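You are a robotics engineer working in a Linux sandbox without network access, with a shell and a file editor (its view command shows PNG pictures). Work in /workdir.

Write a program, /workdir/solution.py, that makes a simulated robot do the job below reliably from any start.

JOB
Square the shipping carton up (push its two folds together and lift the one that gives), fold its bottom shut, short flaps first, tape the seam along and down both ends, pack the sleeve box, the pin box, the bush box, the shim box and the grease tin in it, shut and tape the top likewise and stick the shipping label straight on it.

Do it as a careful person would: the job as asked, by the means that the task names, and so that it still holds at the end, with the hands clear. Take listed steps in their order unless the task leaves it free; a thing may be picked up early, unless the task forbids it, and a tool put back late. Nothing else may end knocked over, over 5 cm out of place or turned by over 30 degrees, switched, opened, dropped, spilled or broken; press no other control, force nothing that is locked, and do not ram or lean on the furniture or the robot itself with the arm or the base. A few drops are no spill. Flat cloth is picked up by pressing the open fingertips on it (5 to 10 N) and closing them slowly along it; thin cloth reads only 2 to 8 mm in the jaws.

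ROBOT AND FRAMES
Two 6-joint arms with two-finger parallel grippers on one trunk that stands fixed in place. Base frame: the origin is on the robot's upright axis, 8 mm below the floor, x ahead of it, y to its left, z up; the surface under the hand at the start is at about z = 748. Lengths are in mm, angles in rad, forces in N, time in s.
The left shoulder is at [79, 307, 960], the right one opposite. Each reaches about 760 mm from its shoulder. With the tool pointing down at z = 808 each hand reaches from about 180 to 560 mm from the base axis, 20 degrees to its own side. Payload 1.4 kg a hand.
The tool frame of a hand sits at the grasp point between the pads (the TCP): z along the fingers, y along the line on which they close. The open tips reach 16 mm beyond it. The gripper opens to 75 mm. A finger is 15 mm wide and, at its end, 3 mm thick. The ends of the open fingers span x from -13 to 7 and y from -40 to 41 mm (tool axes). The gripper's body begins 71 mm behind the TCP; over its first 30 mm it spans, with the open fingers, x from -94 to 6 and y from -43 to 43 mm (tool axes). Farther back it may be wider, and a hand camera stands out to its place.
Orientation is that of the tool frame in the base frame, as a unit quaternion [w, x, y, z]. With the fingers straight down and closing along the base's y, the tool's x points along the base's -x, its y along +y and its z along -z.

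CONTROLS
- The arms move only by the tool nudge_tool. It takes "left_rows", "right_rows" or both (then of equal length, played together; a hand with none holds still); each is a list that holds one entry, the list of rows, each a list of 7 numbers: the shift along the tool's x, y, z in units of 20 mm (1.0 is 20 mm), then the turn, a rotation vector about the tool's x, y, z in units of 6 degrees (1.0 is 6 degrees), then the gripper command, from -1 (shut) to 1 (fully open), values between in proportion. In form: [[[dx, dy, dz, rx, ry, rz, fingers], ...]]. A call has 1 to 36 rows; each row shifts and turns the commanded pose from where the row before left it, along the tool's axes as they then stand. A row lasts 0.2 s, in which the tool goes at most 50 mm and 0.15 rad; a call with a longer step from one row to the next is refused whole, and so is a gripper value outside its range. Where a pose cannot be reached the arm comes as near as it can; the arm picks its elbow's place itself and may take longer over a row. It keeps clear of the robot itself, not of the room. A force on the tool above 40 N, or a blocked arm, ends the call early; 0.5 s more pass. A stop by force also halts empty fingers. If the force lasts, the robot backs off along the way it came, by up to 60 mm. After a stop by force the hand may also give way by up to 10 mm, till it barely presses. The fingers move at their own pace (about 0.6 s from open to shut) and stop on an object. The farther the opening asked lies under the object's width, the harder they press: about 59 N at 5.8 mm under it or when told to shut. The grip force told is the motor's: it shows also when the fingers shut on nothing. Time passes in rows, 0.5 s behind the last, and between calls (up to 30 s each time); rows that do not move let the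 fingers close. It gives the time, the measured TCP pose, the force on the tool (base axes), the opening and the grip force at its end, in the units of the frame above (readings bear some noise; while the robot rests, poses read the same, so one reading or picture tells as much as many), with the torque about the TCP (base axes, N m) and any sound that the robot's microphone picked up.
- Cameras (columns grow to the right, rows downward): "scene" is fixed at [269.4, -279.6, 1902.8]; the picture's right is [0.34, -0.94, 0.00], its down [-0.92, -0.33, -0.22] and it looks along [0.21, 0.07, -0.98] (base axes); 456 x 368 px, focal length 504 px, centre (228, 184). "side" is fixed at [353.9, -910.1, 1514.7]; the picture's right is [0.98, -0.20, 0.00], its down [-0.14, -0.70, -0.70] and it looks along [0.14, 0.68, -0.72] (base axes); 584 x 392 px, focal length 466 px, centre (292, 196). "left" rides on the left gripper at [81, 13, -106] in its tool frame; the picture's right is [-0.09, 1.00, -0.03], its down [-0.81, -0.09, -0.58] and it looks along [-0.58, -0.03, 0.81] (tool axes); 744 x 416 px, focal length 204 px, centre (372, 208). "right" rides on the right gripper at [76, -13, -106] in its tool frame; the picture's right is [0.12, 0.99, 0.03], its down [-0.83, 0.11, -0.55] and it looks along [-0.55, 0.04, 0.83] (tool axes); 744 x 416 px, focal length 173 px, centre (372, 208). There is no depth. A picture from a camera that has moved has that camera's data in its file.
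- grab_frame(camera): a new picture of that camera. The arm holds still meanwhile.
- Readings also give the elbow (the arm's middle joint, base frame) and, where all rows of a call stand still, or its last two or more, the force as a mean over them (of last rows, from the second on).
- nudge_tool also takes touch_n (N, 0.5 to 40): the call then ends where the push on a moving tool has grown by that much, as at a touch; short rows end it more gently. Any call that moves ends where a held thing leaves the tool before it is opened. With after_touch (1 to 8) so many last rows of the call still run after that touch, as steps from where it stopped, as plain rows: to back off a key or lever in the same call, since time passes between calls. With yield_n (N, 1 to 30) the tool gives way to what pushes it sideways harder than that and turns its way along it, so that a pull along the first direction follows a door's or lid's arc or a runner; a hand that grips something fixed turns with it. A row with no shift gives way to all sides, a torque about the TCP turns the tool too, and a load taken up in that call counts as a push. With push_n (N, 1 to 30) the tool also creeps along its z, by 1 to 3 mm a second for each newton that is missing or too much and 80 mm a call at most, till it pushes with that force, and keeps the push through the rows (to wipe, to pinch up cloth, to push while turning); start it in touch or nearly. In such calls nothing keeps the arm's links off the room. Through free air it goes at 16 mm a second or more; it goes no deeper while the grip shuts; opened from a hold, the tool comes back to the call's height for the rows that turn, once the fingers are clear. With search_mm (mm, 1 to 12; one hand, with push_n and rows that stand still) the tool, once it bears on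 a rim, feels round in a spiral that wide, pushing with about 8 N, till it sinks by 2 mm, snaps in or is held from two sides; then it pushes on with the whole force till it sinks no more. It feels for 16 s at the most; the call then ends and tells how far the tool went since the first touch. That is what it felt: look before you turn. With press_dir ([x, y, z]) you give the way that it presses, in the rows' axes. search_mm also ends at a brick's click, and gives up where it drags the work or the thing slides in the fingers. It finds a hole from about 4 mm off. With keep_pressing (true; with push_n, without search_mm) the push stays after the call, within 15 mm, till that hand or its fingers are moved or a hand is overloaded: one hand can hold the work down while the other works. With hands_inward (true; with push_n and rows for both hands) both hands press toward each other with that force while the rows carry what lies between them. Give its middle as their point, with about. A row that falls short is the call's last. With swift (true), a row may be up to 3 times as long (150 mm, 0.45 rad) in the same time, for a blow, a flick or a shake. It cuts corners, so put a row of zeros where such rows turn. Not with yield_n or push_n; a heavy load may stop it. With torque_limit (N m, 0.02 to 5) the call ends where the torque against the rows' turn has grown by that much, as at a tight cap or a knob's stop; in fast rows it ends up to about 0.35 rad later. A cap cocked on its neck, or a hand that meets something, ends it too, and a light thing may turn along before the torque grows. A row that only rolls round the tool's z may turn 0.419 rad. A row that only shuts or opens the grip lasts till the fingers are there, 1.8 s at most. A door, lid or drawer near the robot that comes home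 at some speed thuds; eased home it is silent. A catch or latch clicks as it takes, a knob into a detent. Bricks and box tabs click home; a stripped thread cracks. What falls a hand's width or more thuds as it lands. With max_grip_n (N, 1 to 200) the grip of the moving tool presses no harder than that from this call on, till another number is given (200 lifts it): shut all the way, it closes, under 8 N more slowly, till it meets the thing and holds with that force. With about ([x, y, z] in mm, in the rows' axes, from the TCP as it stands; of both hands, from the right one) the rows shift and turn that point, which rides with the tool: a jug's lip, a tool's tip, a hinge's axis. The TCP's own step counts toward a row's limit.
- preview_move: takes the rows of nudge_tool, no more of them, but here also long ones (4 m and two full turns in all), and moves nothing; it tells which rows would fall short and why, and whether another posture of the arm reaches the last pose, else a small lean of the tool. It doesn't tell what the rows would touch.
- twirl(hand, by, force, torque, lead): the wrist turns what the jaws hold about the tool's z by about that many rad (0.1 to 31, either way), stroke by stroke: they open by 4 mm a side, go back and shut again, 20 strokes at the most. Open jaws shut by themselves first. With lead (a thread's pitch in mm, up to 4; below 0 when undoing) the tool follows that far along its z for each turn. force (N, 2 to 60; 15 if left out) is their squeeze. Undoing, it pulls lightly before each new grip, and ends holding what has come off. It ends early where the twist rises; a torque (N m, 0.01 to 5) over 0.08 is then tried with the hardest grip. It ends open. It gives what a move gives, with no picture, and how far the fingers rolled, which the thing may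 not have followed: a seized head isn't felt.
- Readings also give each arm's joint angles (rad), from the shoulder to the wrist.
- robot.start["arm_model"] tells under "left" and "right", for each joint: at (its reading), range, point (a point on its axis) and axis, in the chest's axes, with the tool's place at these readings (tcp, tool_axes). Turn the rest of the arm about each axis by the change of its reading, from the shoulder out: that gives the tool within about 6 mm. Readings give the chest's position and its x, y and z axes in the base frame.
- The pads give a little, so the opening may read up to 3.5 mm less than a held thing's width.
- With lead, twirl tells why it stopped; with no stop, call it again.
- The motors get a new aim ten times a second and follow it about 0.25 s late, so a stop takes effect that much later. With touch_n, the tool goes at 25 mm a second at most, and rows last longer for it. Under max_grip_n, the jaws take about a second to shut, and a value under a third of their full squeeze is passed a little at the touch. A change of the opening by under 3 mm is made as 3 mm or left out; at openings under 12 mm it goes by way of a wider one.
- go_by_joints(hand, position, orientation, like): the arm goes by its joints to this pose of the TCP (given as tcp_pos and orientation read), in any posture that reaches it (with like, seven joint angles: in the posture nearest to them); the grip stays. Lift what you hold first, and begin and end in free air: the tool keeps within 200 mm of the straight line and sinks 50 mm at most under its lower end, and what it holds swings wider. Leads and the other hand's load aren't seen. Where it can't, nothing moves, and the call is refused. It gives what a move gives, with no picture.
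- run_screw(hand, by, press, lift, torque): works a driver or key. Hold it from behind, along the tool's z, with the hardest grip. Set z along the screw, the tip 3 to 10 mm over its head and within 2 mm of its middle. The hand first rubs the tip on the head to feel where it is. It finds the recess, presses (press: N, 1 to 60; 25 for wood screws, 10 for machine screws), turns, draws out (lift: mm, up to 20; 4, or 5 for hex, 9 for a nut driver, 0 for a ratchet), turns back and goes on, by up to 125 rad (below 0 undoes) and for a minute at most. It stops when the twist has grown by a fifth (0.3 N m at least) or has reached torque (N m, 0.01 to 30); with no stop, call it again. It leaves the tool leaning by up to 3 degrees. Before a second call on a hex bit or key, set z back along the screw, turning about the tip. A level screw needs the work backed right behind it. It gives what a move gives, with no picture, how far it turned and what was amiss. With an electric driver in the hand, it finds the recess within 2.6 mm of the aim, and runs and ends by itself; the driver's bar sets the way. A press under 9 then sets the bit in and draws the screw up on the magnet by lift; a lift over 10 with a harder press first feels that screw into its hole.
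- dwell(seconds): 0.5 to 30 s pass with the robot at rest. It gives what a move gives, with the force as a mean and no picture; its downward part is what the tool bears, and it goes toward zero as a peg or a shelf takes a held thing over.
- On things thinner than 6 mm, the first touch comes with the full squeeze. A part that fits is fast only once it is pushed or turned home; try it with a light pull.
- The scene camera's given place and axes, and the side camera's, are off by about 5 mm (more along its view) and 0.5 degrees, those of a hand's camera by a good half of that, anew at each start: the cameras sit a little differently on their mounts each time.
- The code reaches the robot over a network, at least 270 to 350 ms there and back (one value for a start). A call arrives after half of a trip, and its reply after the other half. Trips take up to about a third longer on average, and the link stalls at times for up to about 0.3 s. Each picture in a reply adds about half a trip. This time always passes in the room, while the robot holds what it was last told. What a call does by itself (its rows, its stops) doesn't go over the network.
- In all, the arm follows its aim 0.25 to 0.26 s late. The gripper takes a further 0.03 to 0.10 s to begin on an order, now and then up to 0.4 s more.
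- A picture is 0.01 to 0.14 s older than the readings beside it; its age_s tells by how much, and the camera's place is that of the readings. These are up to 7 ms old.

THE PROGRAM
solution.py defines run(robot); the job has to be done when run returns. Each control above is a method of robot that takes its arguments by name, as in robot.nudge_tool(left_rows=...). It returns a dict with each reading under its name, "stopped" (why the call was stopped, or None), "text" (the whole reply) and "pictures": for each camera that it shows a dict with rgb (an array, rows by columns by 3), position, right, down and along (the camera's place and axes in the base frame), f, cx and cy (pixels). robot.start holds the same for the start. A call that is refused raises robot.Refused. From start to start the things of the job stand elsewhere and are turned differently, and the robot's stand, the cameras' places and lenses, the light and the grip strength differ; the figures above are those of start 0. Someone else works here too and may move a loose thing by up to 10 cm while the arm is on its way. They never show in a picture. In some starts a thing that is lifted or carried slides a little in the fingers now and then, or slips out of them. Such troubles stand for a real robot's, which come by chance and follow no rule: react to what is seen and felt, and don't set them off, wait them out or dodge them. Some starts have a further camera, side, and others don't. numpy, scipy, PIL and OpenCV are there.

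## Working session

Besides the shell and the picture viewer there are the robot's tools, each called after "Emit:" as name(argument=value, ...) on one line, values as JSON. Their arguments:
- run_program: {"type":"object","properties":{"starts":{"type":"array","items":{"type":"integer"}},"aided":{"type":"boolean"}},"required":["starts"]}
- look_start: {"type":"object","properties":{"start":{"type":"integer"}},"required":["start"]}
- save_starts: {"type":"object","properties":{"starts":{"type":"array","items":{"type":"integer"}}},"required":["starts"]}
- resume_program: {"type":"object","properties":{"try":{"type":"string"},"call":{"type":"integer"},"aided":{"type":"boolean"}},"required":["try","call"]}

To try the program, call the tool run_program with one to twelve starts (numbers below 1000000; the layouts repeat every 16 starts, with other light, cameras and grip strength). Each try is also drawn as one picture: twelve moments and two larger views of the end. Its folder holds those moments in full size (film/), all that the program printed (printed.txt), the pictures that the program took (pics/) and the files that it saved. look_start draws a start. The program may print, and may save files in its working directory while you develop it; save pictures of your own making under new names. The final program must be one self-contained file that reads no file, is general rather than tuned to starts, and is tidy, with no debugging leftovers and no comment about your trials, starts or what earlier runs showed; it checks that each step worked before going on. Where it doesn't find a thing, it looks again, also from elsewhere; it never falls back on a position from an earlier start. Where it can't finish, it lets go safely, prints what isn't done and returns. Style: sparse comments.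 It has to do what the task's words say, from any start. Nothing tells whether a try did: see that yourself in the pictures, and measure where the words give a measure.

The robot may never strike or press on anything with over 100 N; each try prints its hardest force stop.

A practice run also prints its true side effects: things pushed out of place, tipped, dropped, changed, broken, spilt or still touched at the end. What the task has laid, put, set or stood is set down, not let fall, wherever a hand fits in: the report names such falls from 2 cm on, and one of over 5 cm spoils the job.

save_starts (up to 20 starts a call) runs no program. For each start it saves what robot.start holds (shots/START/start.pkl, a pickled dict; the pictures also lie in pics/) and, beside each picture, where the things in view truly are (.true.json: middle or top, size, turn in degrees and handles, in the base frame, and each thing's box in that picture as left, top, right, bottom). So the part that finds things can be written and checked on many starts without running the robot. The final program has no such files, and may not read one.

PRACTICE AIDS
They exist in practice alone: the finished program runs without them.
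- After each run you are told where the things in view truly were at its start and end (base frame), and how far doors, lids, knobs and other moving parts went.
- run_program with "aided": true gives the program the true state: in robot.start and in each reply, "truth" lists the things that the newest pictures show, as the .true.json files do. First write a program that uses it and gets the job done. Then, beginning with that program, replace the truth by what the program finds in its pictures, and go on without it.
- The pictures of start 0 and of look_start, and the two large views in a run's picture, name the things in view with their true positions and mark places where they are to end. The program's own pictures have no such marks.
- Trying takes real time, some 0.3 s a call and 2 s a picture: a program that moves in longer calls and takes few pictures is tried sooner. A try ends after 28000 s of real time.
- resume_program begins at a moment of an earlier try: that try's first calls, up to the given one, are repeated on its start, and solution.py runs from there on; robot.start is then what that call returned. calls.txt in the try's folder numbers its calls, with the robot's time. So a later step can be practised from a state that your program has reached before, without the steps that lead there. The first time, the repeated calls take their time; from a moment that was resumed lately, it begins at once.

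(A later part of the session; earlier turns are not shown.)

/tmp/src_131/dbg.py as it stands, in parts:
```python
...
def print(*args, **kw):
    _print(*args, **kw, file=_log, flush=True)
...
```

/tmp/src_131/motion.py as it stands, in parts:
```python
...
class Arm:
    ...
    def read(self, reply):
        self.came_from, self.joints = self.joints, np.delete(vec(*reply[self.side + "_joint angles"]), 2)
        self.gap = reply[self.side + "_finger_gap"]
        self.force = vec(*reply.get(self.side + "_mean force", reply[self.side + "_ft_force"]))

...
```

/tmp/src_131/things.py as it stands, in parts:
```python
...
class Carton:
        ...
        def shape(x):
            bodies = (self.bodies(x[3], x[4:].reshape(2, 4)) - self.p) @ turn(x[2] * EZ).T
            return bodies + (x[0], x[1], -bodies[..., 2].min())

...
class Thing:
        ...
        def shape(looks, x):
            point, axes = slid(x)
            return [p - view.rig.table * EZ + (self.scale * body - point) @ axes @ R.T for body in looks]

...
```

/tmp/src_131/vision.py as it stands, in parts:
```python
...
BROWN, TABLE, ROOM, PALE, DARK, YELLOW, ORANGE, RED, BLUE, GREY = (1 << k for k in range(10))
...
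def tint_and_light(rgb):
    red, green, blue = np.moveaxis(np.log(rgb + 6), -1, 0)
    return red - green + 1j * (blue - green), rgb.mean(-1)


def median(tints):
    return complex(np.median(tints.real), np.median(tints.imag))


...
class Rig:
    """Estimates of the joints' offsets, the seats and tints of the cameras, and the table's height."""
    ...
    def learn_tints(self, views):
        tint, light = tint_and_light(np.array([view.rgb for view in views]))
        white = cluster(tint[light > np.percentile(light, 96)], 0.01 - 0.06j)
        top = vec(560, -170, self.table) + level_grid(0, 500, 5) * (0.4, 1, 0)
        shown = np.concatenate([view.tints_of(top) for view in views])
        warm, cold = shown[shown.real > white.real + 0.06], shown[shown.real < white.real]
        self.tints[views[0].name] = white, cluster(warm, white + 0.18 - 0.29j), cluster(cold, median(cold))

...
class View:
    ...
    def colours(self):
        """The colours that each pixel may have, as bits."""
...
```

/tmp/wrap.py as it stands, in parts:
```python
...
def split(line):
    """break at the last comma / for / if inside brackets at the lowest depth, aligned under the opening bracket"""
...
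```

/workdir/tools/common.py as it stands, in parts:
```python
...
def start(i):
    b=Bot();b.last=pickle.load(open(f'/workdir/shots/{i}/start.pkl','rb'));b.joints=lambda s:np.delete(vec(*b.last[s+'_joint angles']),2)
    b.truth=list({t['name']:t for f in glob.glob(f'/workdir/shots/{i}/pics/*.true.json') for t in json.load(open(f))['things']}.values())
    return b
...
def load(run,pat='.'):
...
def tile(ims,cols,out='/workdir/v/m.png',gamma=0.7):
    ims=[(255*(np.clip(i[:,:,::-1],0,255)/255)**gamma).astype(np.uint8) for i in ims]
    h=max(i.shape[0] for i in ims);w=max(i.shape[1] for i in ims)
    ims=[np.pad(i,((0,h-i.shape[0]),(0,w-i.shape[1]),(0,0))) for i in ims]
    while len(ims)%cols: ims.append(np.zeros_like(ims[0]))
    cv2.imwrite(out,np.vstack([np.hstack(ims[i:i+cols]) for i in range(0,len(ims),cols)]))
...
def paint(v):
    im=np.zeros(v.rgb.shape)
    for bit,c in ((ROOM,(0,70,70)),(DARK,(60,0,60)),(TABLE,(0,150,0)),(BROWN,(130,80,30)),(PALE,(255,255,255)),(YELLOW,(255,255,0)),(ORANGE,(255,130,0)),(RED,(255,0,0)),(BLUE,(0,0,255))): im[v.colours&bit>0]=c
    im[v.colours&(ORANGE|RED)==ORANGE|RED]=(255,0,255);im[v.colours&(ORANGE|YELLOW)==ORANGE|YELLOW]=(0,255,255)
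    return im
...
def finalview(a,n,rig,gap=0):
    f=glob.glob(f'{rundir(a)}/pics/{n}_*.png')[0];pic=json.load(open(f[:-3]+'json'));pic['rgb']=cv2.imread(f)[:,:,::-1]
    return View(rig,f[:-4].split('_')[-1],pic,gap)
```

View /workdir/v/m.png

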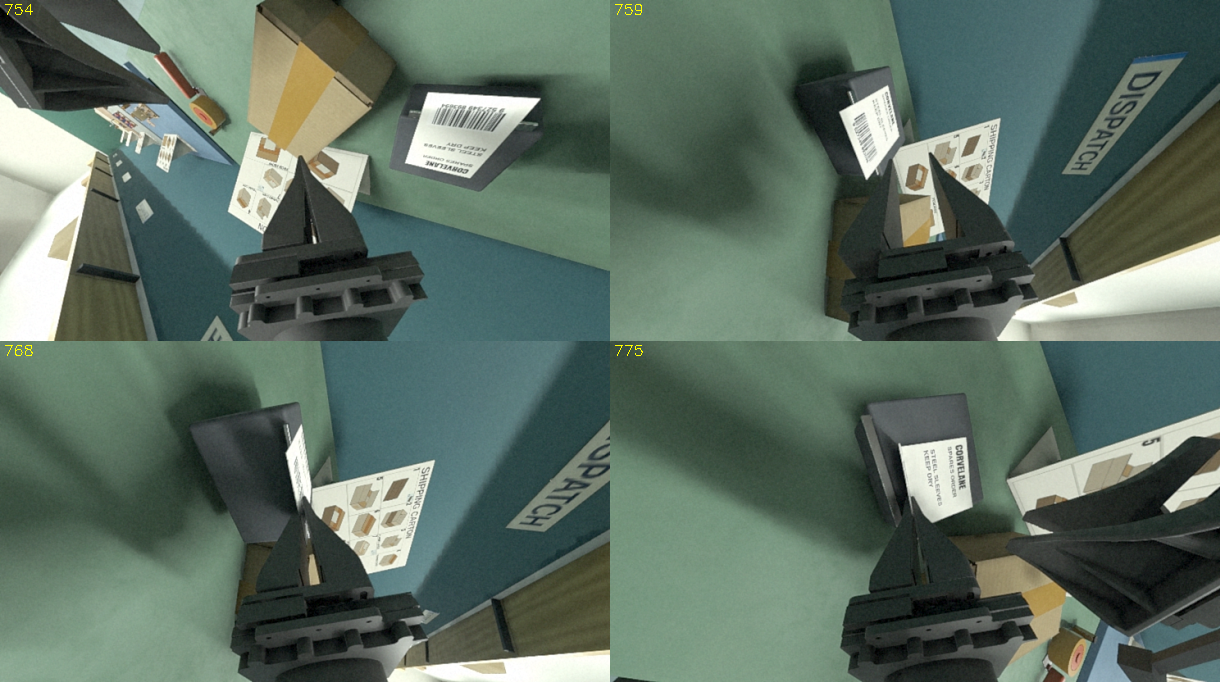

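```bash
cd /workdir && sed -n 1,165p src/vision.py; cat tools/common.py; grep -h "bare" runs/1[12]*/log.txt runs/130*/log.txt | awk '{print $(NF-1)}' | sort -n | tr '\n' ' '
```

```text
VIEW_SLACK = [0.8] * 3 + [0.004] * 3
CORNERS = np.array([[i, j, k] for i in (0, 1) for j in (0, 1) for k in (0, 1)], float)
FINGER_CORNERS = np.array([(7, 3, 14), (-3, 0, 14), (-50, 0, -38), (-50, 0, -70), (7, 0, -70), (0, 30, -58)])
BROWN, TABLE, ROOM, PALE, DARK, YELLOW, ORANGE, RED, BLUE, GREY = (1 << k for k in range(10))


def block(origin, a, b, c):
    return origin + CORNERS @ np.array([a, b, c])


def cuboid(x, y, z):
    low, high = np.transpose([x, y, z])
    return low + CORNERS * (high - low)


def camera_pose(picture):
    U, _, V = np.linalg.svd(np.array([picture["right"], picture["down"], picture["along"]]).T)
    return vec(*picture["position"]), U @ V


def tint_and_light(rgb):
    red, green, blue = np.moveaxis(np.log(rgb + 6), -1, 0)
    return red - green + 1j * (blue - green), rgb.mean(-1)


def median(tints):
    return complex(np.median(tints.real), np.median(tints.imag))


def cluster(values, centre, radii=(0.18, 0.12, 0.08, 0.06)):
    for radius in radii:
        near = values[np.abs(values - centre) < radius]
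        if len(near) > 100:
            centre = median(near)
    return centre


class Rig:
    """Estimates of the joints' offsets, the seats and tints of the cameras, and the table's height."""

    PART = {"left": slice(0, 17), "right": slice(17, 34)}

    def __init__(self, start):
        self.mount, self.tints = {}, {}
        for side in SIGN:
            p, R = forward(side, np.delete(start[side + "_joint angles"], 2))
            eye, axes = camera_pose(start["pictures"][side])
            self.mount[side] = R.T @ (eye - p), R.T @ axes
        self.forget()

    def forget(self):
        arm = [0.02, 0.03, 0.04, 0.06, 0.03, 0.035, 3, 3, 4, 0.005, 0.005, 0.005, 4, 3, 3, 0.005, 0.006]
        trunk = np.zeros((5, 35))
        trunk[:, 12:17] = trunk[:, 29:34] = np.diag([12, 5, 5, 0.01, 0.025])
        self.state = np.r_[np.zeros(34), 740.0]
        self.weight = np.linalg.inv(np.diag(vec(*arm, *arm, 8) ** 2) + trunk.T @ trunk)

    @property
    def table(self):
        return self.state[-1]

    def tool(self, side, q, state=None, weight=None):
        """Where the tool truly is at these joint readings."""
        x = (self.state if state is None else state)[self.PART[side]]
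        p, R = forward(side, q + x[:6] + GEAR_GIVE * (gravity(side, q) if weight is None else weight))
        lean, foot = turn([x[15], x[16], 0]), vec(60, 0, 900)
        return foot + x[12:15] + lean @ (p - foot), lean @ R

    def forearm(self, side, q):
        x = self.state[self.PART[side]]
        lean, foot = turn([x[15], x[16], 0]), vec(60, 0, 900)
        return placed(arm_balls(side, q + x[:6])[7:-1], foot + x[12:15] - lean @ foot, lean)

    def posture(self, side, p, R, exact=True):
        """The joint readings at which the tool truly has this pose."""
        x = self.state[self.PART[side]]
        lean, foot = turn([x[15], x[16], 0]), vec(60, 0, 900)
        q = inverse(side, foot + lean.T @ (p - foot - x[12:15]), lean.T @ R) - x[:6]
        return q - GEAR_GIVE * gravity(side, q) if exact else q

    def learn_tints(self, views):
        tint, light = tint_and_light(np.array([view.rgb for view in views]))
        white = cluster(tint[light > np.percentile(light, 96)], 0.01 - 0.06j)
        top = vec(560, -170, self.table) + level_grid(0, 500, 5) * (0.4, 1, 0)
        shown = np.concatenate([view.tints_of(top) for view in views])
        warm, cold = shown[shown.real > white.real + 0.06], shown[shown.real < white.real]
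        self.tints[views[0].name] = white, cluster(warm, white + 0.18 - 0.29j), cluster(cold, median(cold))

    def eye(self, view, state):
        x = state[self.PART[view.name]]
        p, R = self.tool(view.name, view.joints, state, view.weight)
        seat, axes = self.mount[view.name]
        return p + R @ (seat + x[6:9]), R @ turn(x[9:12]) @ axes


class View:
    """A picture from a hand's camera."""

    def __init__(self, rig, name, picture, opening):
        self.rig, self.name, self.opening = rig, name, opening
        self.f, self.centre = picture["f"], vec(picture["cx"] - 0.5, picture["cy"] - 0.5)
        self.rgb = cv2.GaussianBlur(np.asarray(picture["rgb"], np.float32), (0, 0), 0.7)
        (seat, axes), (eye, sight) = rig.mount[name], camera_pose(picture)
        R = sight @ axes.T
        self.joints = inverse(name, eye - R @ seat, R)
        self.weight = gravity(name, self.joints)
        self.p, self.R = rig.eye(self, rig.state)

    def mask(self, bodies):
        filled = np.zeros(self.rgb.shape[:2], np.uint8)
        for body in bodies:
            cv2.fillConvexPoly(filled, cv2.convexHull(np.rint(self.project(body)).astype(np.int32)), 1)
        return filled > 0

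    def past_hand(self):
        (p, R), finger = self.rig.tool(self.name, self.joints), FINGER_CORNERS + self.opening / 2 * EY
        parts = finger, finger * (1, -1, 1), cuboid((-97, 3), (-43, 43), (-95, -67))
        return ~self.mask(p + part @ R.T for part in parts)

    def tints_of(self, points):
        pixels = self.project(points)
        index = tuple(np.rint(pixels[self.shows(pixels)]).astype(int).T[::-1])
        tint, light = tint_and_light(self.rgb[index])
        return tint[self.past_hand()[index] * light > 30]

    def colours(self):
        """The colours that each pixel may have, as bits."""
        (white, card, table), (raw, light) = self.rig.tints[self.name], tint_and_light(self.rgb)
        step, tint = abs(card - white), raw - white
        hue, strength, lit = np.angle(tint, deg=True), np.abs(tint) / min(step, 0.18 + step / 2), light > 22
        green = (np.abs(raw - table) < np.minimum(0.36 * step, np.abs(tint))) & lit
        usual = np.median(light[green] if green.mean() > 0.02 else light)
        shaded = np.minimum(np.abs(tint - 1.15 * (card - white) - 0.7 * (table - white)),
                            np.abs(tint - 1.55 * (card - white)))
        brown = (np.abs(raw - card) < 0.5 * step) | (shaded < 0.4 * step) & (light < 0.8 * usual)
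        cream = (strength > 0.85) & (light > 1.25 * usual) & (np.angle(tint / (card - white)) < -0.2)
        grey = (strength < 0.42) & (light > 0.6 * usual) & ~green
        tests = [brown & lit, green, (tint.real < -0.33 * step) & lit | green, grey & (light > usual),
                 (strength < 0.8) & (light < 0.75 * usual) & ~green,
                 (np.abs(hue + 84) < 19) & ((strength > 1.55) | cream), (np.abs(hue + 44) < 25) & (strength > 1.7),
                 (np.abs(hue + 1) < 32) & (strength > 1.2) & ~brown, (np.abs(hue - 135) < 27) & (strength > 1), grey]
        return sum(test.astype(np.uint16) << k for k, test in enumerate(tests)) * self.past_hand()

    def colours_at(self, pixels):
        index = np.clip(np.rint(pixels), 0, np.array(self.rgb.shape[1::-1]) - 1).astype(int)
        return self.colours[index[..., 1], index[..., 0]] * self.shows(pixels, 0)

    def project(self, points):
        d = (points - self.p) @ self.R
        return d[..., :2] / np.maximum(d[..., 2:], 5) * self.f + self.centre

    def shows(self, pixels, border=2):
        return ((pixels >= border) & (pixels < np.array(self.rgb.shape[1::-1]) - 1 - border)).all(-1)

    def sample(self, pixels):
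        pixels = pixels.astype(np.float32)
        return cv2.remap(self.rgb, pixels[..., 0], pixels[..., 1], cv2.INTER_LINEAR, borderMode=cv2.BORDER_CONSTANT)


def level_grid(centre, reach, cell):
    steps = np.arange(-(reach // cell), reach // cell + 1) * cell
    return centre + steps[None, :, None] * EX + steps[:, None, None] * EY


exec(open('/workdir/src/base.py').read());exec(open('/workdir/src/motion.py').read());exec(open('/workdir/src/vision.py').read());exec(open('/workdir/src/plan.py').read())
import glob,pickle,sys,json,time,os
np.set_printoptions(precision=1,suppress=True,linewidth=200)
exec('T=3.7\n'+'def frame_of'+open('/workdir/tools/fit0.py').read().split('def frame_of')[1].split('if __name__')[0])
note=print
class Bot: pass
def start(i):
    b=Bot();b.last=pickle.load(open(f'/workdir/shots/{i}/start.pkl','rb'));b.joints=lambda s:np.delete(vec(*b.last[s+'_joint angles']),2)
    b.truth=list({t['name']:t for f in glob.glob(f'/workdir/shots/{i}/pics/*.true.json') for t in json.load(open(f))['things']}.values())
    return b
def overlay(views,bodies,out='/workdir/v/m.png',cols=2,sc=1):
    ims=[]
    for v in views:
        o=cv2.resize(np.clip(v.rgb[:,:,::-1],0,255).astype(np.uint8),None,fx=sc,fy=sc)
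        m=outline(v,bodies)
        for x in v.project(between(np.vstack(bodies),m)): cv2.circle(o,tuple(np.round((x+.5)*sc-.5).astype(int)),1,(255,0,0),-1)
        ims.append(o)
    h=max(i.shape[0] for i in ims);w=max(i.shape[1] for i in ims)
    ims=[np.pad(i,((0,h-i.shape[0]),(0,w-i.shape[1]),(0,0))) for i in ims]
    while len(ims)%cols: ims.append(np.zeros_like(ims[0]))
    cv2.imwrite(out,np.vstack([np.hstack(ims[i:i+cols]) for i in range(0,len(ims),cols)]))
import re
for _f in ('things','sight','handle','job'):
    if os.path.exists(f'/workdir/src/{_f}.py'): exec(open(f'/workdir/src/{_f}.py').read())
def rundir(run):
    run=str(run)
    return sorted(glob.glob('/workdir/runs/*'),key=lambda s:int(os.path.basename(s).split('_')[0]))[-1] if run=='last' else glob.glob('/workdir/runs/%03d_*%s'%(int(run.split(':')[0]),'start'+run.split(':')[1] if ':' in run else ''))[0]
def load(run,pat='.'):
    out=[];gaps=[]
    if os.path.exists(rundir(run)+'/trace.pkl'):
        h=open(rundir(run)+'/trace.pkl','rb')
        while True:
            try: gaps.append(pickle.load(h)[:2])
            except EOFError: break
    for f in sorted(glob.glob(rundir(run)+'/d/*.pkl')):
        if not re.search(pat,os.path.basename(f)): continue
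        r=pickle.load(open(f,'rb'));rig=object.__new__(Rig);vars(rig).update(r['rig']);rig.tints=dict(getattr(rig,'tints',dict.fromkeys(Rig.PART,(0.01-0.06j,0.2-0.34j,-0.24-0.23j))))
        cam=next(iter(r['pictures']));v=View(rig,cam,r['pictures'][cam],([0]+[a[cam][3] for n,a in gaps if n<=int(os.path.basename(f)[:4]) and cam in a])[-1]);v.truth={t['name']:t for t in r['truth']};v.rig=rig;v.file=os.path.basename(f)[:-4];out.append(v)
    return out
def tile(ims,cols,out='/workdir/v/m.png',gamma=0.7):
    ims=[(255*(np.clip(i[:,:,::-1],0,255)/255)**gamma).astype(np.uint8) for i in ims]
    h=max(i.shape[0] for i in ims);w=max(i.shape[1] for i in ims)
    ims=[np.pad(i,((0,h-i.shape[0]),(0,w-i.shape[1]),(0,0))) for i in ims]
    while len(ims)%cols: ims.append(np.zeros_like(ims[0]))
    cv2.imwrite(out,np.vstack([np.hstack(ims[i:i+cols]) for i in range(0,len(ims),cols)]))
def ortho(v,o,R,x0,x1,y0,y1,sc,grid=20):
    X,Y=np.meshgrid(np.arange(x0,x1,1/sc),np.arange(y1,y0,-1/sc))
    im=v.sample(v.project(o+X[...,None]*R[:,0]+Y[...,None]*R[:,1])).astype(np.uint8)
    for x in range(-400,400,grid):
        for y in range(-400,400,grid): cv2.circle(im,(int((x-x0)*sc),int((y1-y)*sc)),2 if x%100==0 and y%100==0 else 1,(255,255,255) if x%100==0 or y==0 else (0,0,255),-1)
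    return im
def unpack(o, memo):
    if isinstance(o, dict) and "__cls__" in o:
        if id(o) not in memo:
            memo[id(o)] = x = object.__new__(globals().get(o["__cls__"],Bot))
            vars(x).update({k: unpack(v, memo) for k, v in o.items() if k != "__cls__"})
        return memo[id(o)]
    if isinstance(o, dict): return {k: unpack(v, memo) for k, v in o.items()}
    if isinstance(o, (list, tuple)): return type(o)(unpack(v, memo) for v in o)
    return o
def state(run,mark):
    n,truth,d=pickle.load(open(f'{rundir(run)}/mark_{mark}.pkl','rb'));return n,truth,unpack(d,{})

def paint(v):
    im=np.zeros(v.rgb.shape)
    for bit,c in ((ROOM,(0,70,70)),(DARK,(60,0,60)),(TABLE,(0,150,0)),(BROWN,(130,80,30)),(PALE,(255,255,255)),(YELLOW,(255,255,0)),(ORANGE,(255,130,0)),(RED,(255,0,0)),(BLUE,(0,0,255))): im[v.colours&bit>0]=c
    im[v.colours&(ORANGE|RED)==ORANGE|RED]=(255,0,255);im[v.colours&(ORANGE|YELLOW)==ORANGE|YELLOW]=(0,255,255)
    return im
def true_flat(T):
    t = T["shipping carton inside"];u = turn(t["yaw"] * DEG * EZ) @ EX
    return vec(*t["top"]) + 42 * np.cross(EZ, u) - 78.7 * EZ, t["yaw"]
def gauge(J,T):
    """errors of J's things against the truth, after a rigid fit"""
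    names={'label':'shipping label','tape gun':'red tape gun'}
    P=[(t,T[names.get(t.name,t.name)]) for t in J.standing if t is not J.carton and names.get(t.name,t.name) in T]
    a=np.array([complex(*(t.p+97*t.R[:,1]*(t.name=='leaflet'))[:2]) for t,_ in P]+[complex(*J.carton.origin()[:2])]);b=np.array([complex(*u['centre'][:2]) for _,u in P]+[complex(*true_flat(T)[0][:2])])
    w=np.abs(a-b)<40;r=((a-a[w].mean()).conj()*(b-b[w].mean()))[w].sum();r/=abs(r)
    e=(a-a[w].mean())*r+b[w].mean()-b
    return ' '.join(f"{t.name[:3]} {abs(x):.0f}/{0 if 'tin' in t.name else wrap(turn_of(t.R)[2]/DEG+np.angle(r,deg=True)-u['yaw'],360 if 'gun' in t.name else 180):.0f}"+(f"/{t.size[0]-u['size'][0]:.1f}" if hasattr(t,'size') else '') for (t,u),x in zip(P,e))+f' car {abs(e[-1]):.0f}'

def finalview(a,n,rig,gap=0):
    f=glob.glob(f'{rundir(a)}/pics/{n}_*.png')[0];pic=json.load(open(f[:-3]+'json'));pic['rgb']=cv2.imread(f)[:,:,::-1]
    return View(rig,f[:-4].split('_')[-1],pic,gap)
0.13 0.16 0.21 0.24 0.26 0.26 0.27 0.28 0.28 0.31 0.32 0.38 0.4 0.4 0.43 0.44 0.45 0.45 0.45 0.47 0.47 0.47 0.47 0.48 0.48 0.49 0.5 0.51 0.51 0.52 0.52 0.55 0.56 0.57 0.58 0.58 0.58 0.59 0.6 0.6 0.6 0.61 0.61 0.61 0.64 0.65 0.65 0.65 0.65 0.66 0.66 0.69 0.71 0.76 0.77 
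```

```bash
cd /workdir && grep -n "def recover" -A40 src/handle.py; grep -n "def confirm" -A28 src/*.py; grep -n "def view" -A22 src/sight.py; cat src/main.py; grep -n "def top" -A8 src/things.py; cat runs/131_start301/pics/768_left.json
```

```text
158:    def recover(self, thing):
159-        for arm in self.arms.values():
160-            if arm.load is thing and arm.gap < thing.width - 9:
161-                arm.unload()
162-                thing.p, thing.fallen = vec(*arm.p[:2], self.rig.table), True
163-            elif not arm.idle and not arm.load and arm.p[2] < self.rig.table + 55:
164-                self.release(arm, thing.wide)
165-                self.go(arm, at(arm.aim[0] + 45 * EZ), speed=60)
166-        self.ease_off()
167-        if thing not in (self.left.load, self.right.load):
168-            self.locate(thing)
169-
170-    def relocate(self, thing, wish, more=((), ()), near=None, leeway=(300, 480, 180), insist=True):
171-        """Moves a thing to a free place on the table at which the wish, a plan with more style, is comfortable."""
172-        self.look_for_strays()
173-        others, near = Room(self.obstacles(thing, self.bench)), near or thing
174-
175-        def spot(x, y, yaw):
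176-            return thing.laid(vec(near.p[0] + x, near.p[1] + y, self.rig.table), turn(yaw * DEG * EZ) @ near.R)
177-
178-        def pick(*grip):
179-            yield 0.92 - 0.65 * math.sqrt(abs(grip[2]) / thing.holds[1][2])
180-            if not arm.load:
181-                yield from self.approach(arm, thing, thing.hold(*grip))
182-
183-        def plan(tilt, heading, lean, x, y, yaw, *style):
184-            goal = spot(x, y, yaw)
185-            yield 1.05 - math.hypot(x, y) / 1000
186-            yield (self.bench.inland(goal.bodies()).min() - 3) / 20
187-            yield (others.distance(goal.solid()) - 8) / 15
188-            yield from wish(goal, *style)
189-            yield from self.approach(arm, goal, arm.hold if arm.load else thing.hold(tilt, heading, lean))
190-            yield from pick(tilt, heading, lean)
191-
192-        arms, reached = sorted(self.arms.values(), key=lambda arm: SIGN[arm.side] * (thing.p[1] + 120)), False
193-        for arm in [arm for arm in arms if arm.load is thing] or [arm for arm in arms if not arm.load]:
194-            low, high = (*thing.holds[0], *-vec(*leeway), *more[0]), (*thing.holds[1], *leeway, *more[1])
195-            carried, arm.carried = arm.carried, np.zeros((0, 4))
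196-            found = self.search(pick, *thing.holds, self.obstacles(thing), (0.2, 0.2))
197-            if found[0] >= 0.2:
198-                reached, found = True, self.search(plan, low, high, self.obstacles(thing))
src/handle.py:84:    def confirm(self, arm, thing):
src/handle.py-85-        expected = thing.p
src/handle.py-86-        seen = thing.track([self.view(arm.side)])
src/handle.py-87-        note("  hover", round(seen, 2), thing.p - expected)
src/handle.py-88-        if seen < 0.2 or np.linalg.norm(thing.p - expected) > 15:
src/handle.py-89-            raise Missed(f"the {thing.name} has moved")
src/handle.py-90-
src/handle.py-91-    def take(self, arm, thing, hold):
src/handle.py-92-        self.travel(arm, *thing.held(hold, thing.wide, 50))
src/handle.py-93-        self.confirm(arm, thing)
src/handle.py-94-        self.go(arm, thing.held(hold, thing.wide, 24), speed=60, rest=1)
src/handle.py-95-        self.settle(arm, within=2)
src/handle.py-96-        if self.go(arm, thing.held(hold, thing.wide), speed=50, rest=1) or arm.p[2] > arm.aim[0][2] + 8:
src/handle.py-97-            raise Missed(f"the fingers do not get round the {thing.name}")
src/handle.py-98-        note("  down", arm.p - arm.aim[0])
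src/handle.py-99-        self.settle(arm, within=2)
src/handle.py-100-        self.grip(arm, 0, rest=6, max_grip_n=thing.grip)
src/handle.py-101-        if abs(arm.gap - thing.width) > 7:
src/handle.py-102-            raise Missed(f"the {thing.name} is not between the fingers")
src/handle.py-103-        if thing is self.gun:
src/handle.py-104-            self.silhouette = self.shape_of(thing, arm)
src/handle.py-105-        p, R = arm.aim
src/handle.py-106-        arm.load, arm.hold, arm.burden = thing, hold, (thing.weight, (thing.bodies().mean((0, 1)) - p) @ R)
src/handle.py-107-        arm.carried = placed(thing.balls, -hold[0] @ hold[1], hold[1].T)
src/handle.py-108-        self.go(arm, at(p + 25 * EZ), speed=50, rest=1)
src/handle.py-109-        note("  took", round(arm.gap - thing.width, 1), arm.p - arm.aim[0], inhand(arm))
src/handle.py-110-        if thing is self.gun and arm.relief() > 0.53:
src/handle.py-111-            self.give_up_hold(arm, thing)
src/handle.py-112-
18:    def view(self, camera):
19-        """A new picture. Things in whose place it shows bare table have gone astray."""
20-        view = View(self.rig, camera, self.robot.grab_frame(camera=camera)["pictures"][camera], self.arms[camera].gap)
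21-        for thing in self.loose():
22-            thing.astray |= evidence([view], thing.top(), thing.colour, TABLE).mean() < -0.55
23-        return view
24-
25-    def look_for_strays(self):
26-        for thing in self.loose():
27-            if thing.astray:
28-                note("ASTRAY", thing.name)
29-                self.locate(thing)
30-
31-    def outlooks(self, arm, target, distance, blocks, slant=0.5, count=60):
32-        """Free postures from which the arm's camera looks down at the target, past the fingers."""
33-        seat, axes = self.rig.mount[arm.side]
34-        clearance, chance, found = self.judge(arm, blocks), np.random.default_rng(0), []
35-        for _ in range(150 * count):
36-            sight = unit(vec(*chance.normal(0, slant, 2), -1))
37-            R = frame(sight, chance.normal(size=3)) @ turn(vec(-0.33, 0, 0) + chance.normal(0, 0.06, 3)) @ axes.T
38-            eye = target - distance * chance.uniform(0.85, 1.2) * sight
39-            q = self.rig.posture(arm.side, eye - R @ seat, R, exact=False)
40-            if margin(q) > 0.12 and clearance(q) > 30:
--
46:    def view_from(self, arm, q, blocks=None):
47-        self.travel(arm, *self.rig.tool(arm.side, q), blocks=blocks)
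48-        arm.idle = True
49-        return self.view(arm.side)
50-
51-    def look_at(self, target, distance):
52-        """Two views of the target, by both hands where they can."""
53-        views = []
54-        for arm in (self.right, self.left) * 2:
55-            wanted = len(views) < 2 and not arm.load
56-            choices = wanted and self.outlooks(arm, target, distance, self.obstacles(), count=15)
57-            if choices:
58-                apart = 1.8 * any(view.name == arm.side for view in views)
59-                views.append(self.view_from(arm, choices[np.abs(cdist([arm.wanted], choices) - apart).argmin()]))
60-        return views or self.sweep()
61-
62-    def sweep(self):
63-        """Pictures of the whole table from high up."""
64-        if self.standing:
65-            self.withdraw(self.left, self.right)
66-        views = []
67-        for turned, tilt in ((-1, 20), (0, 8), (1, 20)):
68-            headings = {"left": 33 * turned - 16, "right": 40 * turned - 3}
def run(robot):
    packer = Packer(robot)
    steps = [("finding the things", packer.survey), ("clearing a place", packer.lay_out),
             ("squaring the carton", packer.square), ("standing it up", packer.stand_up),
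             ("folding the bottom", packer.shut), ("taping the bottom", packer.seal_bottom),
             ("turning it over", packer.turn_over), ("packing", packer.pack), ("folding the top", packer.shut),
             ("taping the top", packer.seal_top), ("labelling", packer.stick_label)]
    for k, (_, step) in enumerate(steps):
        try:
            step()
            packer.anchor()
        except Exception as trouble:
            print(f"Stopped because {trouble}. Not done: {', '.join(name for name, _ in steps[k:])}.")
            break
    packer.let_go()
193:    def top(self):
194-        low, high = self.looks[0].min(0), self.looks[0].max(0)
195-        return self.p + self.scale / 2 * (low + high + level_grid(EZ, 0.7, 0.14) * (high - low)) @ self.R.T
196-
197-    def seek(self, views, centre, reach, allowed):
198-        """The likeliest places within reach of a point, each with how well it matches."""
199-        table = views[0].rig.table
200-        grid = level_grid(vec(*centre[:2], table + self.level), reach, self.cell)
201-        field, free = self.field(views, grid), [allowed(row) for row in grid]
{"position": [349.4, 90.3, 918.7], "right": [0.3101, -0.1731, 0.9349], "down": [-0.7002, -0.7067, 0.1014], "along": [0.6431, -0.686, -0.3402], "f": 209.6, "cx": 372.0, "cy": 208.0, "age_s": 0.115}
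```

```bash
cd /workdir && grep -n "def survey" -A50 src/sight.py | head -80; ls runs/131_start301/pics | grep png | sort -n | head -16 | tr '\n' ' '; sed -n 700,722p runs/131_start301/calls.txt
```

```text
110:    def survey(self):
111-        for _ in range(3):
112-            views = self.calibrate()
113-            latest = copy.copy(self.carton)
114-            stayed = latest.track(views[-2:])
115-            note("stayed", round(stayed, 2), latest.p - self.carton.p)
116-            if stayed > 0.5 and np.linalg.norm(latest.p - self.carton.p) < 5:
117-                break
118-        self.standing.append(self.carton)
119-        self.find(self.bench, views, reach=1100)
120-        for thing in (self.leaflet, self.label, self.gun, *self.items):
121-            if not self.find(thing, views):
122-                self.locate(thing)
123-
124-    def find(self, thing, views, centre=MIDDLE, reach=700):
125-        def allowed(points):
126-            balls = np.c_[points[:, :2], np.full((len(points), 2), (self.rig.table + 13, 12))]
127-            return (others.distances(balls) > 0) & (self.bench.inland(points) > 0)
128-
129-        others = Room(self.obstacles(thing))
130-        guesses = [(score, guess.track(views, 0.04 * (thing in self.items)), guess)
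131-                   for posture in thing.postures() for score, guess in posture.seek(views, centre, reach, allowed)]
132-        if len(guesses) > 4: note("  guesses", np.round([g[:2] for g in guesses], 2).tolist())
133-        score, seen, best = max(guesses, key=lambda guess: sum(guess[:2]))
134-        vars(thing).update(vars(best), astray=False)
135-        note(" ", thing.name, vec(*thing.p[:2], turn_of(thing.R)[2] / DEG), f"{score:.2f} {seen:.2f} {thing.scale:.3f}", "EDGE" * thing.on_edge)
136-        found = score > 0.15 and seen > 0.28 or thing is self.bench
137-        if found and thing not in self.standing:
138-            self.standing.append(thing)
139-        return found
140-
141-    def locate(self, thing):
142-        """Looks for a thing round its last place, and then over the whole table."""
143-        last = thing.p
144-        for distance, reach in ((260, 140), (380, 300)):
145-            if self.find(thing, self.look_at(last, distance), last, reach):
146-                return
147-        if not self.find(thing, self.sweep()):
148-            raise Failure(f"the {thing.name} is not to be found")
149-
150-    def watch(self, *others, **doubts):
151-        """Finds the carton in the state that it should have, or in one of the others."""
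152-        for distance in (330, 420):
153-            views = self.look_at(self.carton.p, distance)
154-            guesses = [copy.copy(carton) for carton in (self.carton, self.carton, *others)]
155-            for guess in guesses[1:]:
156-                guess.seek(views)
157-            seen = [guess.track(views, **doubts) + 0.04 * (guess is guesses[0]) for guess in guesses]
158-            best = guesses[np.argmax(seen)]
159-            note("watch", best.p, (best.p - self.carton.p)[:2], round(turn_of(best.R @ self.carton.R.T)[2] / DEG, 1), round(best.opening / DEG, 1), (best.flaps[best.upper] / DEG).round(), np.round(seen, 2).tolist(), ang("w"))
160-            if max(seen) > 0.45:
000_left.png 000_right.png 000_scene.png 000_side.png 002_left.png 003_right.png 006_left.png 007_right.png 009_left.png 010_right.png 013_right.png 015_right.png 018_right.png 020_right.png 024_right.png 026_right.png 700 1582.7 s nudge_tool
701 1583.9 s nudge_tool
702 1585.1 s nudge_tool
703 1586.3 s nudge_tool
704 1588.3 s nudge_tool
705 1589.7 s nudge_tool
706 1593.9 s nudge_tool
707 1594.2 s grab_frame
708 1595.4 s nudge_tool
709 1596.4 s nudge_tool
710 1597.4 s nudge_tool
711 1601.7 s nudge_tool
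712 1602.0 s grab_frame
713 1605.0 s nudge_tool
714 1605.3 s grab_frame
715 1607.9 s nudge_tool
716 1608.2 s grab_frame
717 1610.4 s nudge_tool
718 1610.7 s grab_frame
719 1615.0 s nudge_tool
720 1617.9 s nudge_tool
721 1618.2 s grab_frame
722 1619.3 s nudge_tool
```

```bash
cd /workdir && cat > /tmp/b301.py <<'E'
exec(open('/workdir/tools/common.py').read())
a='131:301'
rig=Rig(start(13).last)
for cam,ns in (('left',('002','006','009')),('right',('003','007','010'))):
    rig.learn_tints([finalview(a,n,rig,0) for n in ns])
print(rig.tints)
ims=[]
for n in ('768','775'):
    v=finalview(a,n,rig,0);ims+=[v.rgb[20:300,160:500],paint(v)[20:300,160:500]]
    if n=='768':
        m=np.zeros(v.rgb.shape[:2],np.uint8);cv2.fillConvexPoly(m,np.array([[255,110],[338,92],[352,225],[305,232]]),1)
        c=v.colours[m>0]
        print({k:round(float((c&b>0).mean()),2) for k,b in dict(DARK=DARK,PALE=PALE,TABLE=TABLE,GREY=GREY,BLUE=BLUE).items()})
        t,l=tint_and_light(v.rgb);print(np.percentile(l[m>0],[10,50,90]),np.median(l[v.colours&TABLE>0]))
tile([cv2.resize(i.astype(np.float32),None,fx=1.6,fy=1.6) for i in ims],2)
E
OMP_NUM_THREADS=1 python3 /tmp/b301.py; sed -n 68,109p src/sight.py
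```

```text
{'left': ((-0.023250579833984375-0.09701037406921387j), (0.08736014366149902-0.3314492702484131j), (-0.28423500061035156-0.21878910064697266j)), 'right': ((-0.05509471893310547+0.025211811065673828j), (0.05878305435180664-0.23089313507080078j), (-0.3380012512207031-0.10153055191040039j))}
{'DARK': 0.73, 'PALE': 0.0, 'TABLE': 0.0, 'GREY': 0.0, 'BLUE': 0.01}
[18.3 29.5 47.7] 84.28498
            headings = {"left": 33 * turned - 16, "right": 40 * turned - 3}
            self.swing(**{side: (vec(60, -300 * SIGN[side], 1000 + 2 * tilt) + 290 * level(heading),
                                 hand(level(0.6 * heading), tilt), 0) for side, heading in headings.items()})
            views += [self.view(side) for side in SIGN]
        self.left.idle = self.right.idle = True
        return views

    def calibrate(self):
        """Looks at the flat carton from many postures, and learns from its outline where the hands truly are."""
        def learn(guess):
            rig.forget()
            reaches = 50, 40, 30, 25, 20, 12, 8, 5, 3, 2.5, 2.5
            return fit(views, flat_carton, guess, (30, 30, 0.1), CARTON_RIM, reaches, True)

        self.rig.forget()
        rig, views = self.rig, self.sweep()
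        for side in SIGN:
            rig.learn_tints([view for view in views if view.name == side])
        grid, yaws = level_grid(MIDDLE + rig.table * EZ, 600, 10), np.arange(-175, 0, 5) * DEG
        guesses = [match(evidence(some, grid, *CARTON_RIM), grid, flat_carton((0, 0, 0)), yaws)[1:]
                   for some in (views, views[::2], views[1::2])]
        flat, seen = learn(max(guesses, key=lambda guess: learn(guess)[1]))
        if seen < 0.4:
            raise Failure("the flat carton is not to be seen")
        self.find(self.bench, views, reach=1100)
        self.find(self.leaflet, views)
        blocks = [*(self.bench.bodies() + 90 * EZ), *(self.leaflet.bodies() - 30 * EX)]
        middle = flat_carton(flat).mean((0, 1)) + rig.table * EZ
        for arm in (self.right, self.left):
            choices = np.array(self.outlooks(arm, middle, 330, blocks, 0.6, 150))
            picked = [choices[0]]
            while len(picked) < 10:
                picked.append(choices[cdist(choices, picked, w=(9, 2, 1, 1, 1, 0.4)).min(1).argmax()])
            while picked:
                views.append(self.view_from(arm, picked.pop(cdist([arm.wanted], picked).argmin()), blocks))
            self.withdraw(arm)
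        flat, seen = learn(flat)
        note("flat", flat / (1, 1, DEG), round(seen, 2), round(rig.table, 1))
        R = turn(flat[2] * EZ)
        self.carton = Carton(vec(*flat[:2], rig.table) + R @ vec(75, 0, 6.3), R)
        return views
```

View /workdir/v/m.png

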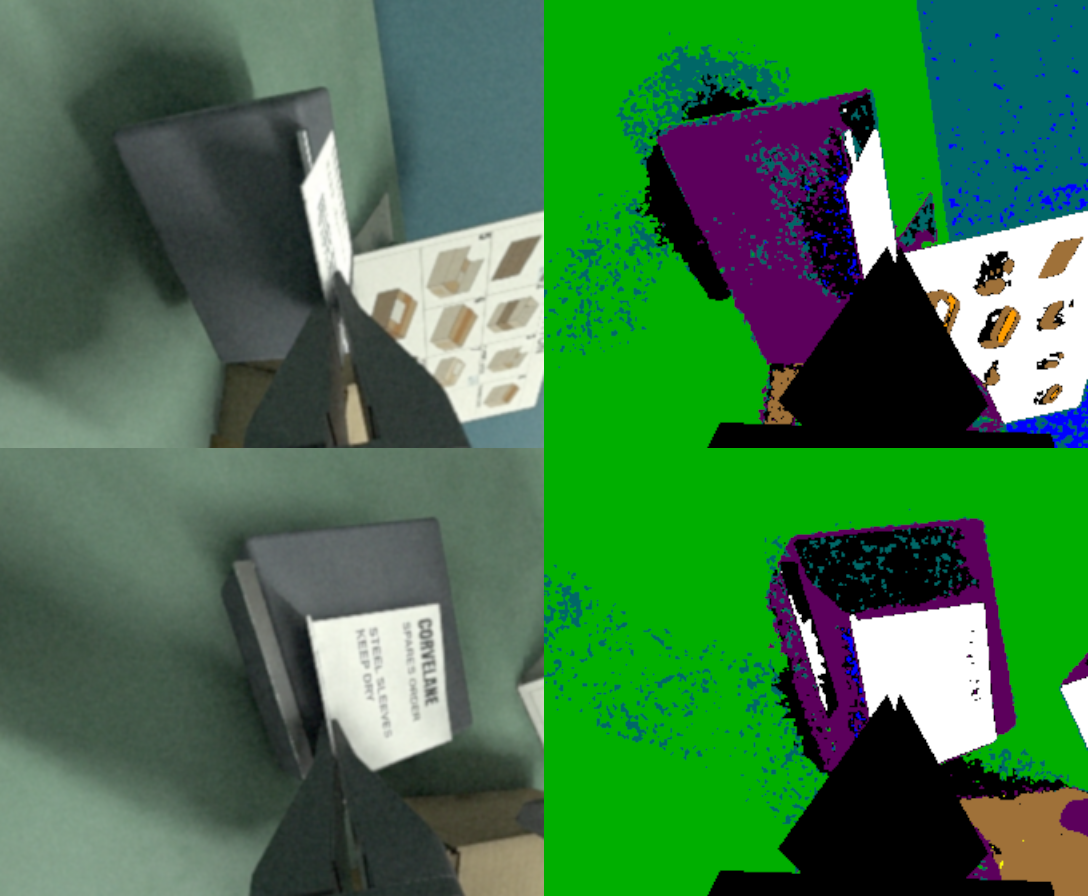

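```bash
cd /workdir; for n in 752_right 754_left 759_left 768_left 773_right 775_left 777_right 779_left 783_left; do echo $n $(cut -c1-150 runs/131_start301/pics/$n.json); done; sed -n 670,748p runs/131_start301/calls.txt | awk '{printf "%s:%s:%s ", $1,$2,substr($4,1,1)}'; echo; grep -c grab runs/131_start301/calls.txt; ls runs/131_start301/pics | grep -c png
```

```text
752_right {"position": [284.4, -337.1, 1046.3], "right": [-0.4074, -0.5621, -0.7199], "down": [-0.8665, 0.487, 0.1101], "along": [0.2887, 0.6686, -0.6853], "f":
754_left {"position": [331.8, -17.8, 1003.8], "right": [0.4069, 0.7639, -0.5008], "down": [0.5668, 0.2188, 0.7942], "along": [0.7163, -0.607, -0.344], "f": 209
759_left {"position": [326.0, 92.2, 921.7], "right": [0.1741, -0.121, 0.9773], "down": [-0.6951, -0.7181, 0.035], "along": [0.6974, -0.6854, -0.2091], "f": 209
768_left {"position": [349.4, 90.3, 918.7], "right": [0.3101, -0.1731, 0.9349], "down": [-0.7002, -0.7067, 0.1014], "along": [0.6431, -0.686, -0.3402], "f": 20
773_right {"position": [472.1, -206.9, 915.2], "right": [-0.9095, 0.3929, 0.1356], "down": [0.2315, 0.2078, 0.9504], "along": [0.3452, 0.8958, -0.2799], "f": 18
775_left {"position": [399.4, 60.6, 960.6], "right": [0.5875, -0.6083, 0.5338], "down": [-0.7568, -0.6465, 0.0962], "along": [0.2867, -0.4604, -0.8401], "f": 2
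777_right {"position": [445.4, -313.0, 1012.3], "right": [-0.902, 0.4115, 0.1309], "down": [0.2384, 0.2218, 0.9455], "along": [0.36, 0.884, -0.2982], "f": 182.5
779_left {"position": [346.1, 88.9, 1070.9], "right": [0.5752, -0.6024, 0.5534], "down": [-0.7677, -0.6311, 0.1111], "along": [0.2823, -0.4888, -0.8254], "f":
783_left {"position": [383.9, 156.2, 947.1], "right": [0.212, -0.2525, 0.9441], "down": [-0.9415, -0.312, 0.1279], "along": [0.2622, -0.9159, -0.3038], "f": 20
670:1525.7:n 671:1526.9:n 672:1528.1:n 673:1530.3:n 674:1530.6:g 675:1532.5:n 676:1538.3:n 677:1538.6:g 678:1540.4:n 679:1541.6:n 680:1542.8:n 681:1544.0:n 682:1545.5:n 683:1546.7:n 684:1547.7:n 685:1549.3:n 686:1552.1:n 687:1552.4:g 688:1556.6:n 689:1556.9:g 690:1561.1:n 691:1561.4:g 692:1564.2:n 693:1564.5:g 694:1566.6:g 695:1567.6:g 696:1573.3:n 697:1579.3:n 698:1579.6:g 699:1581.4:n 700:1582.7:n 701:1583.9:n 702:1585.1:n 703:1586.3:n 704:1588.3:n 705:1589.7:n 706:1593.9:n 707:1594.2:g 708:1595.4:n 709:1596.4:n 710:1597.4:n 711:1601.7:n 712:1602.0:g 713:1605.0:n 714:1605.3:g 715:1607.9:n 716:1608.2:g 717:1610.4:n 718:1610.7:g 719:1615.0:n 720:1617.9:n 721:1618.2:g 722:1619.3:n 723:1620.4:n 724:1621.4:n 725:1626.0:n 726:1626.3:g 727:1632.1:n 728:1632.4:g 729:1634.5:n 730:1634.8:g 731:1637.0:n 732:1637.3:g 733:1641.2:n 734:1644.8:n 735:1648.3:n 736:1648.7:g 737:1649.1:g 738:1651.5:n 739:1651.8:g 740:1652.3:g 741:1654.7:n 742:1655.0:g 743:1655.4:g 744:1656.9:n 745:1657.9:n 746:1658.9:n 747:1660.8:n 748:1663.8:n 
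122
126
```

Emit:
save_starts(starts=[301])

```text
shots/301: start.pkl, pics/000_scene.true.json, pics/000_right.true.json, pics/000_left.true.json, pics/000_side.true.json
```

```bash
cd /workdir && ls runs/131_start301/film && python3 - <<'E'
import cv2,numpy as np,glob,json
d='/workdir/runs/131_start301/'
def crop(n,x0,y0): return cv2.resize(cv2.imread(glob.glob(d+f'pics/{n}_*.png')[0])[y0:y0+260,x0:x0+280],None,fx=1.5,fy=1.5)
top=np.hstack([crop(759,200,40),crop(768,200,40),crop(783,200,40)])
fs=sorted(glob.glob(d+'film/*.png'))
print([(f.split('/')[-1],cv2.imread(f).shape) for f in fs][-5:])
ims=[cv2.imread(f) for f in fs if cv2.imread(f).shape==cv2.imread(fs[0]).shape]
bot=np.hstack([cv2.resize(i[130:260,110:250],None,fx=3,fy=3,interpolation=cv2.INTER_CUBIC) for i in (ims[0],ims[10],ims[11])])
cv2.imwrite('/workdir/v/m.png',(255*(np.vstack([top,bot])/255)**.7).astype(np.uint8))
for t in json.load(open('/workdir/shots/301/pics/000_scene.true.json'))['things']:
    if 'label' in t['name'] or 'feeder' in t['name']: print(t)
E
```

```text
00_0s.png
01_56s.png
02_94s.png
03_171s.png
04_249s.png
05_393s.png
06_553s.png
07_817s.png
08_956s.png
09_1176s.png
10_1380s.png
11_1664s.png
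[('07_817s.png', (400, 640, 3)), ('08_956s.png', (400, 640, 3)), ('09_1176s.png', (400, 640, 3)), ('10_1380s.png', (400, 640, 3)), ('11_1664s.png', (400, 640, 3))]
{'name': 'shipping label', 'centre': [522.0, -1.0, 807.0], 'size': [76.0, 114.0, 0.0], 'yaw': -99.0, 'tilt': 0, 'foot_top_z': [806.0, 807.0], 'box': [146, 166, 188, 208]}
```

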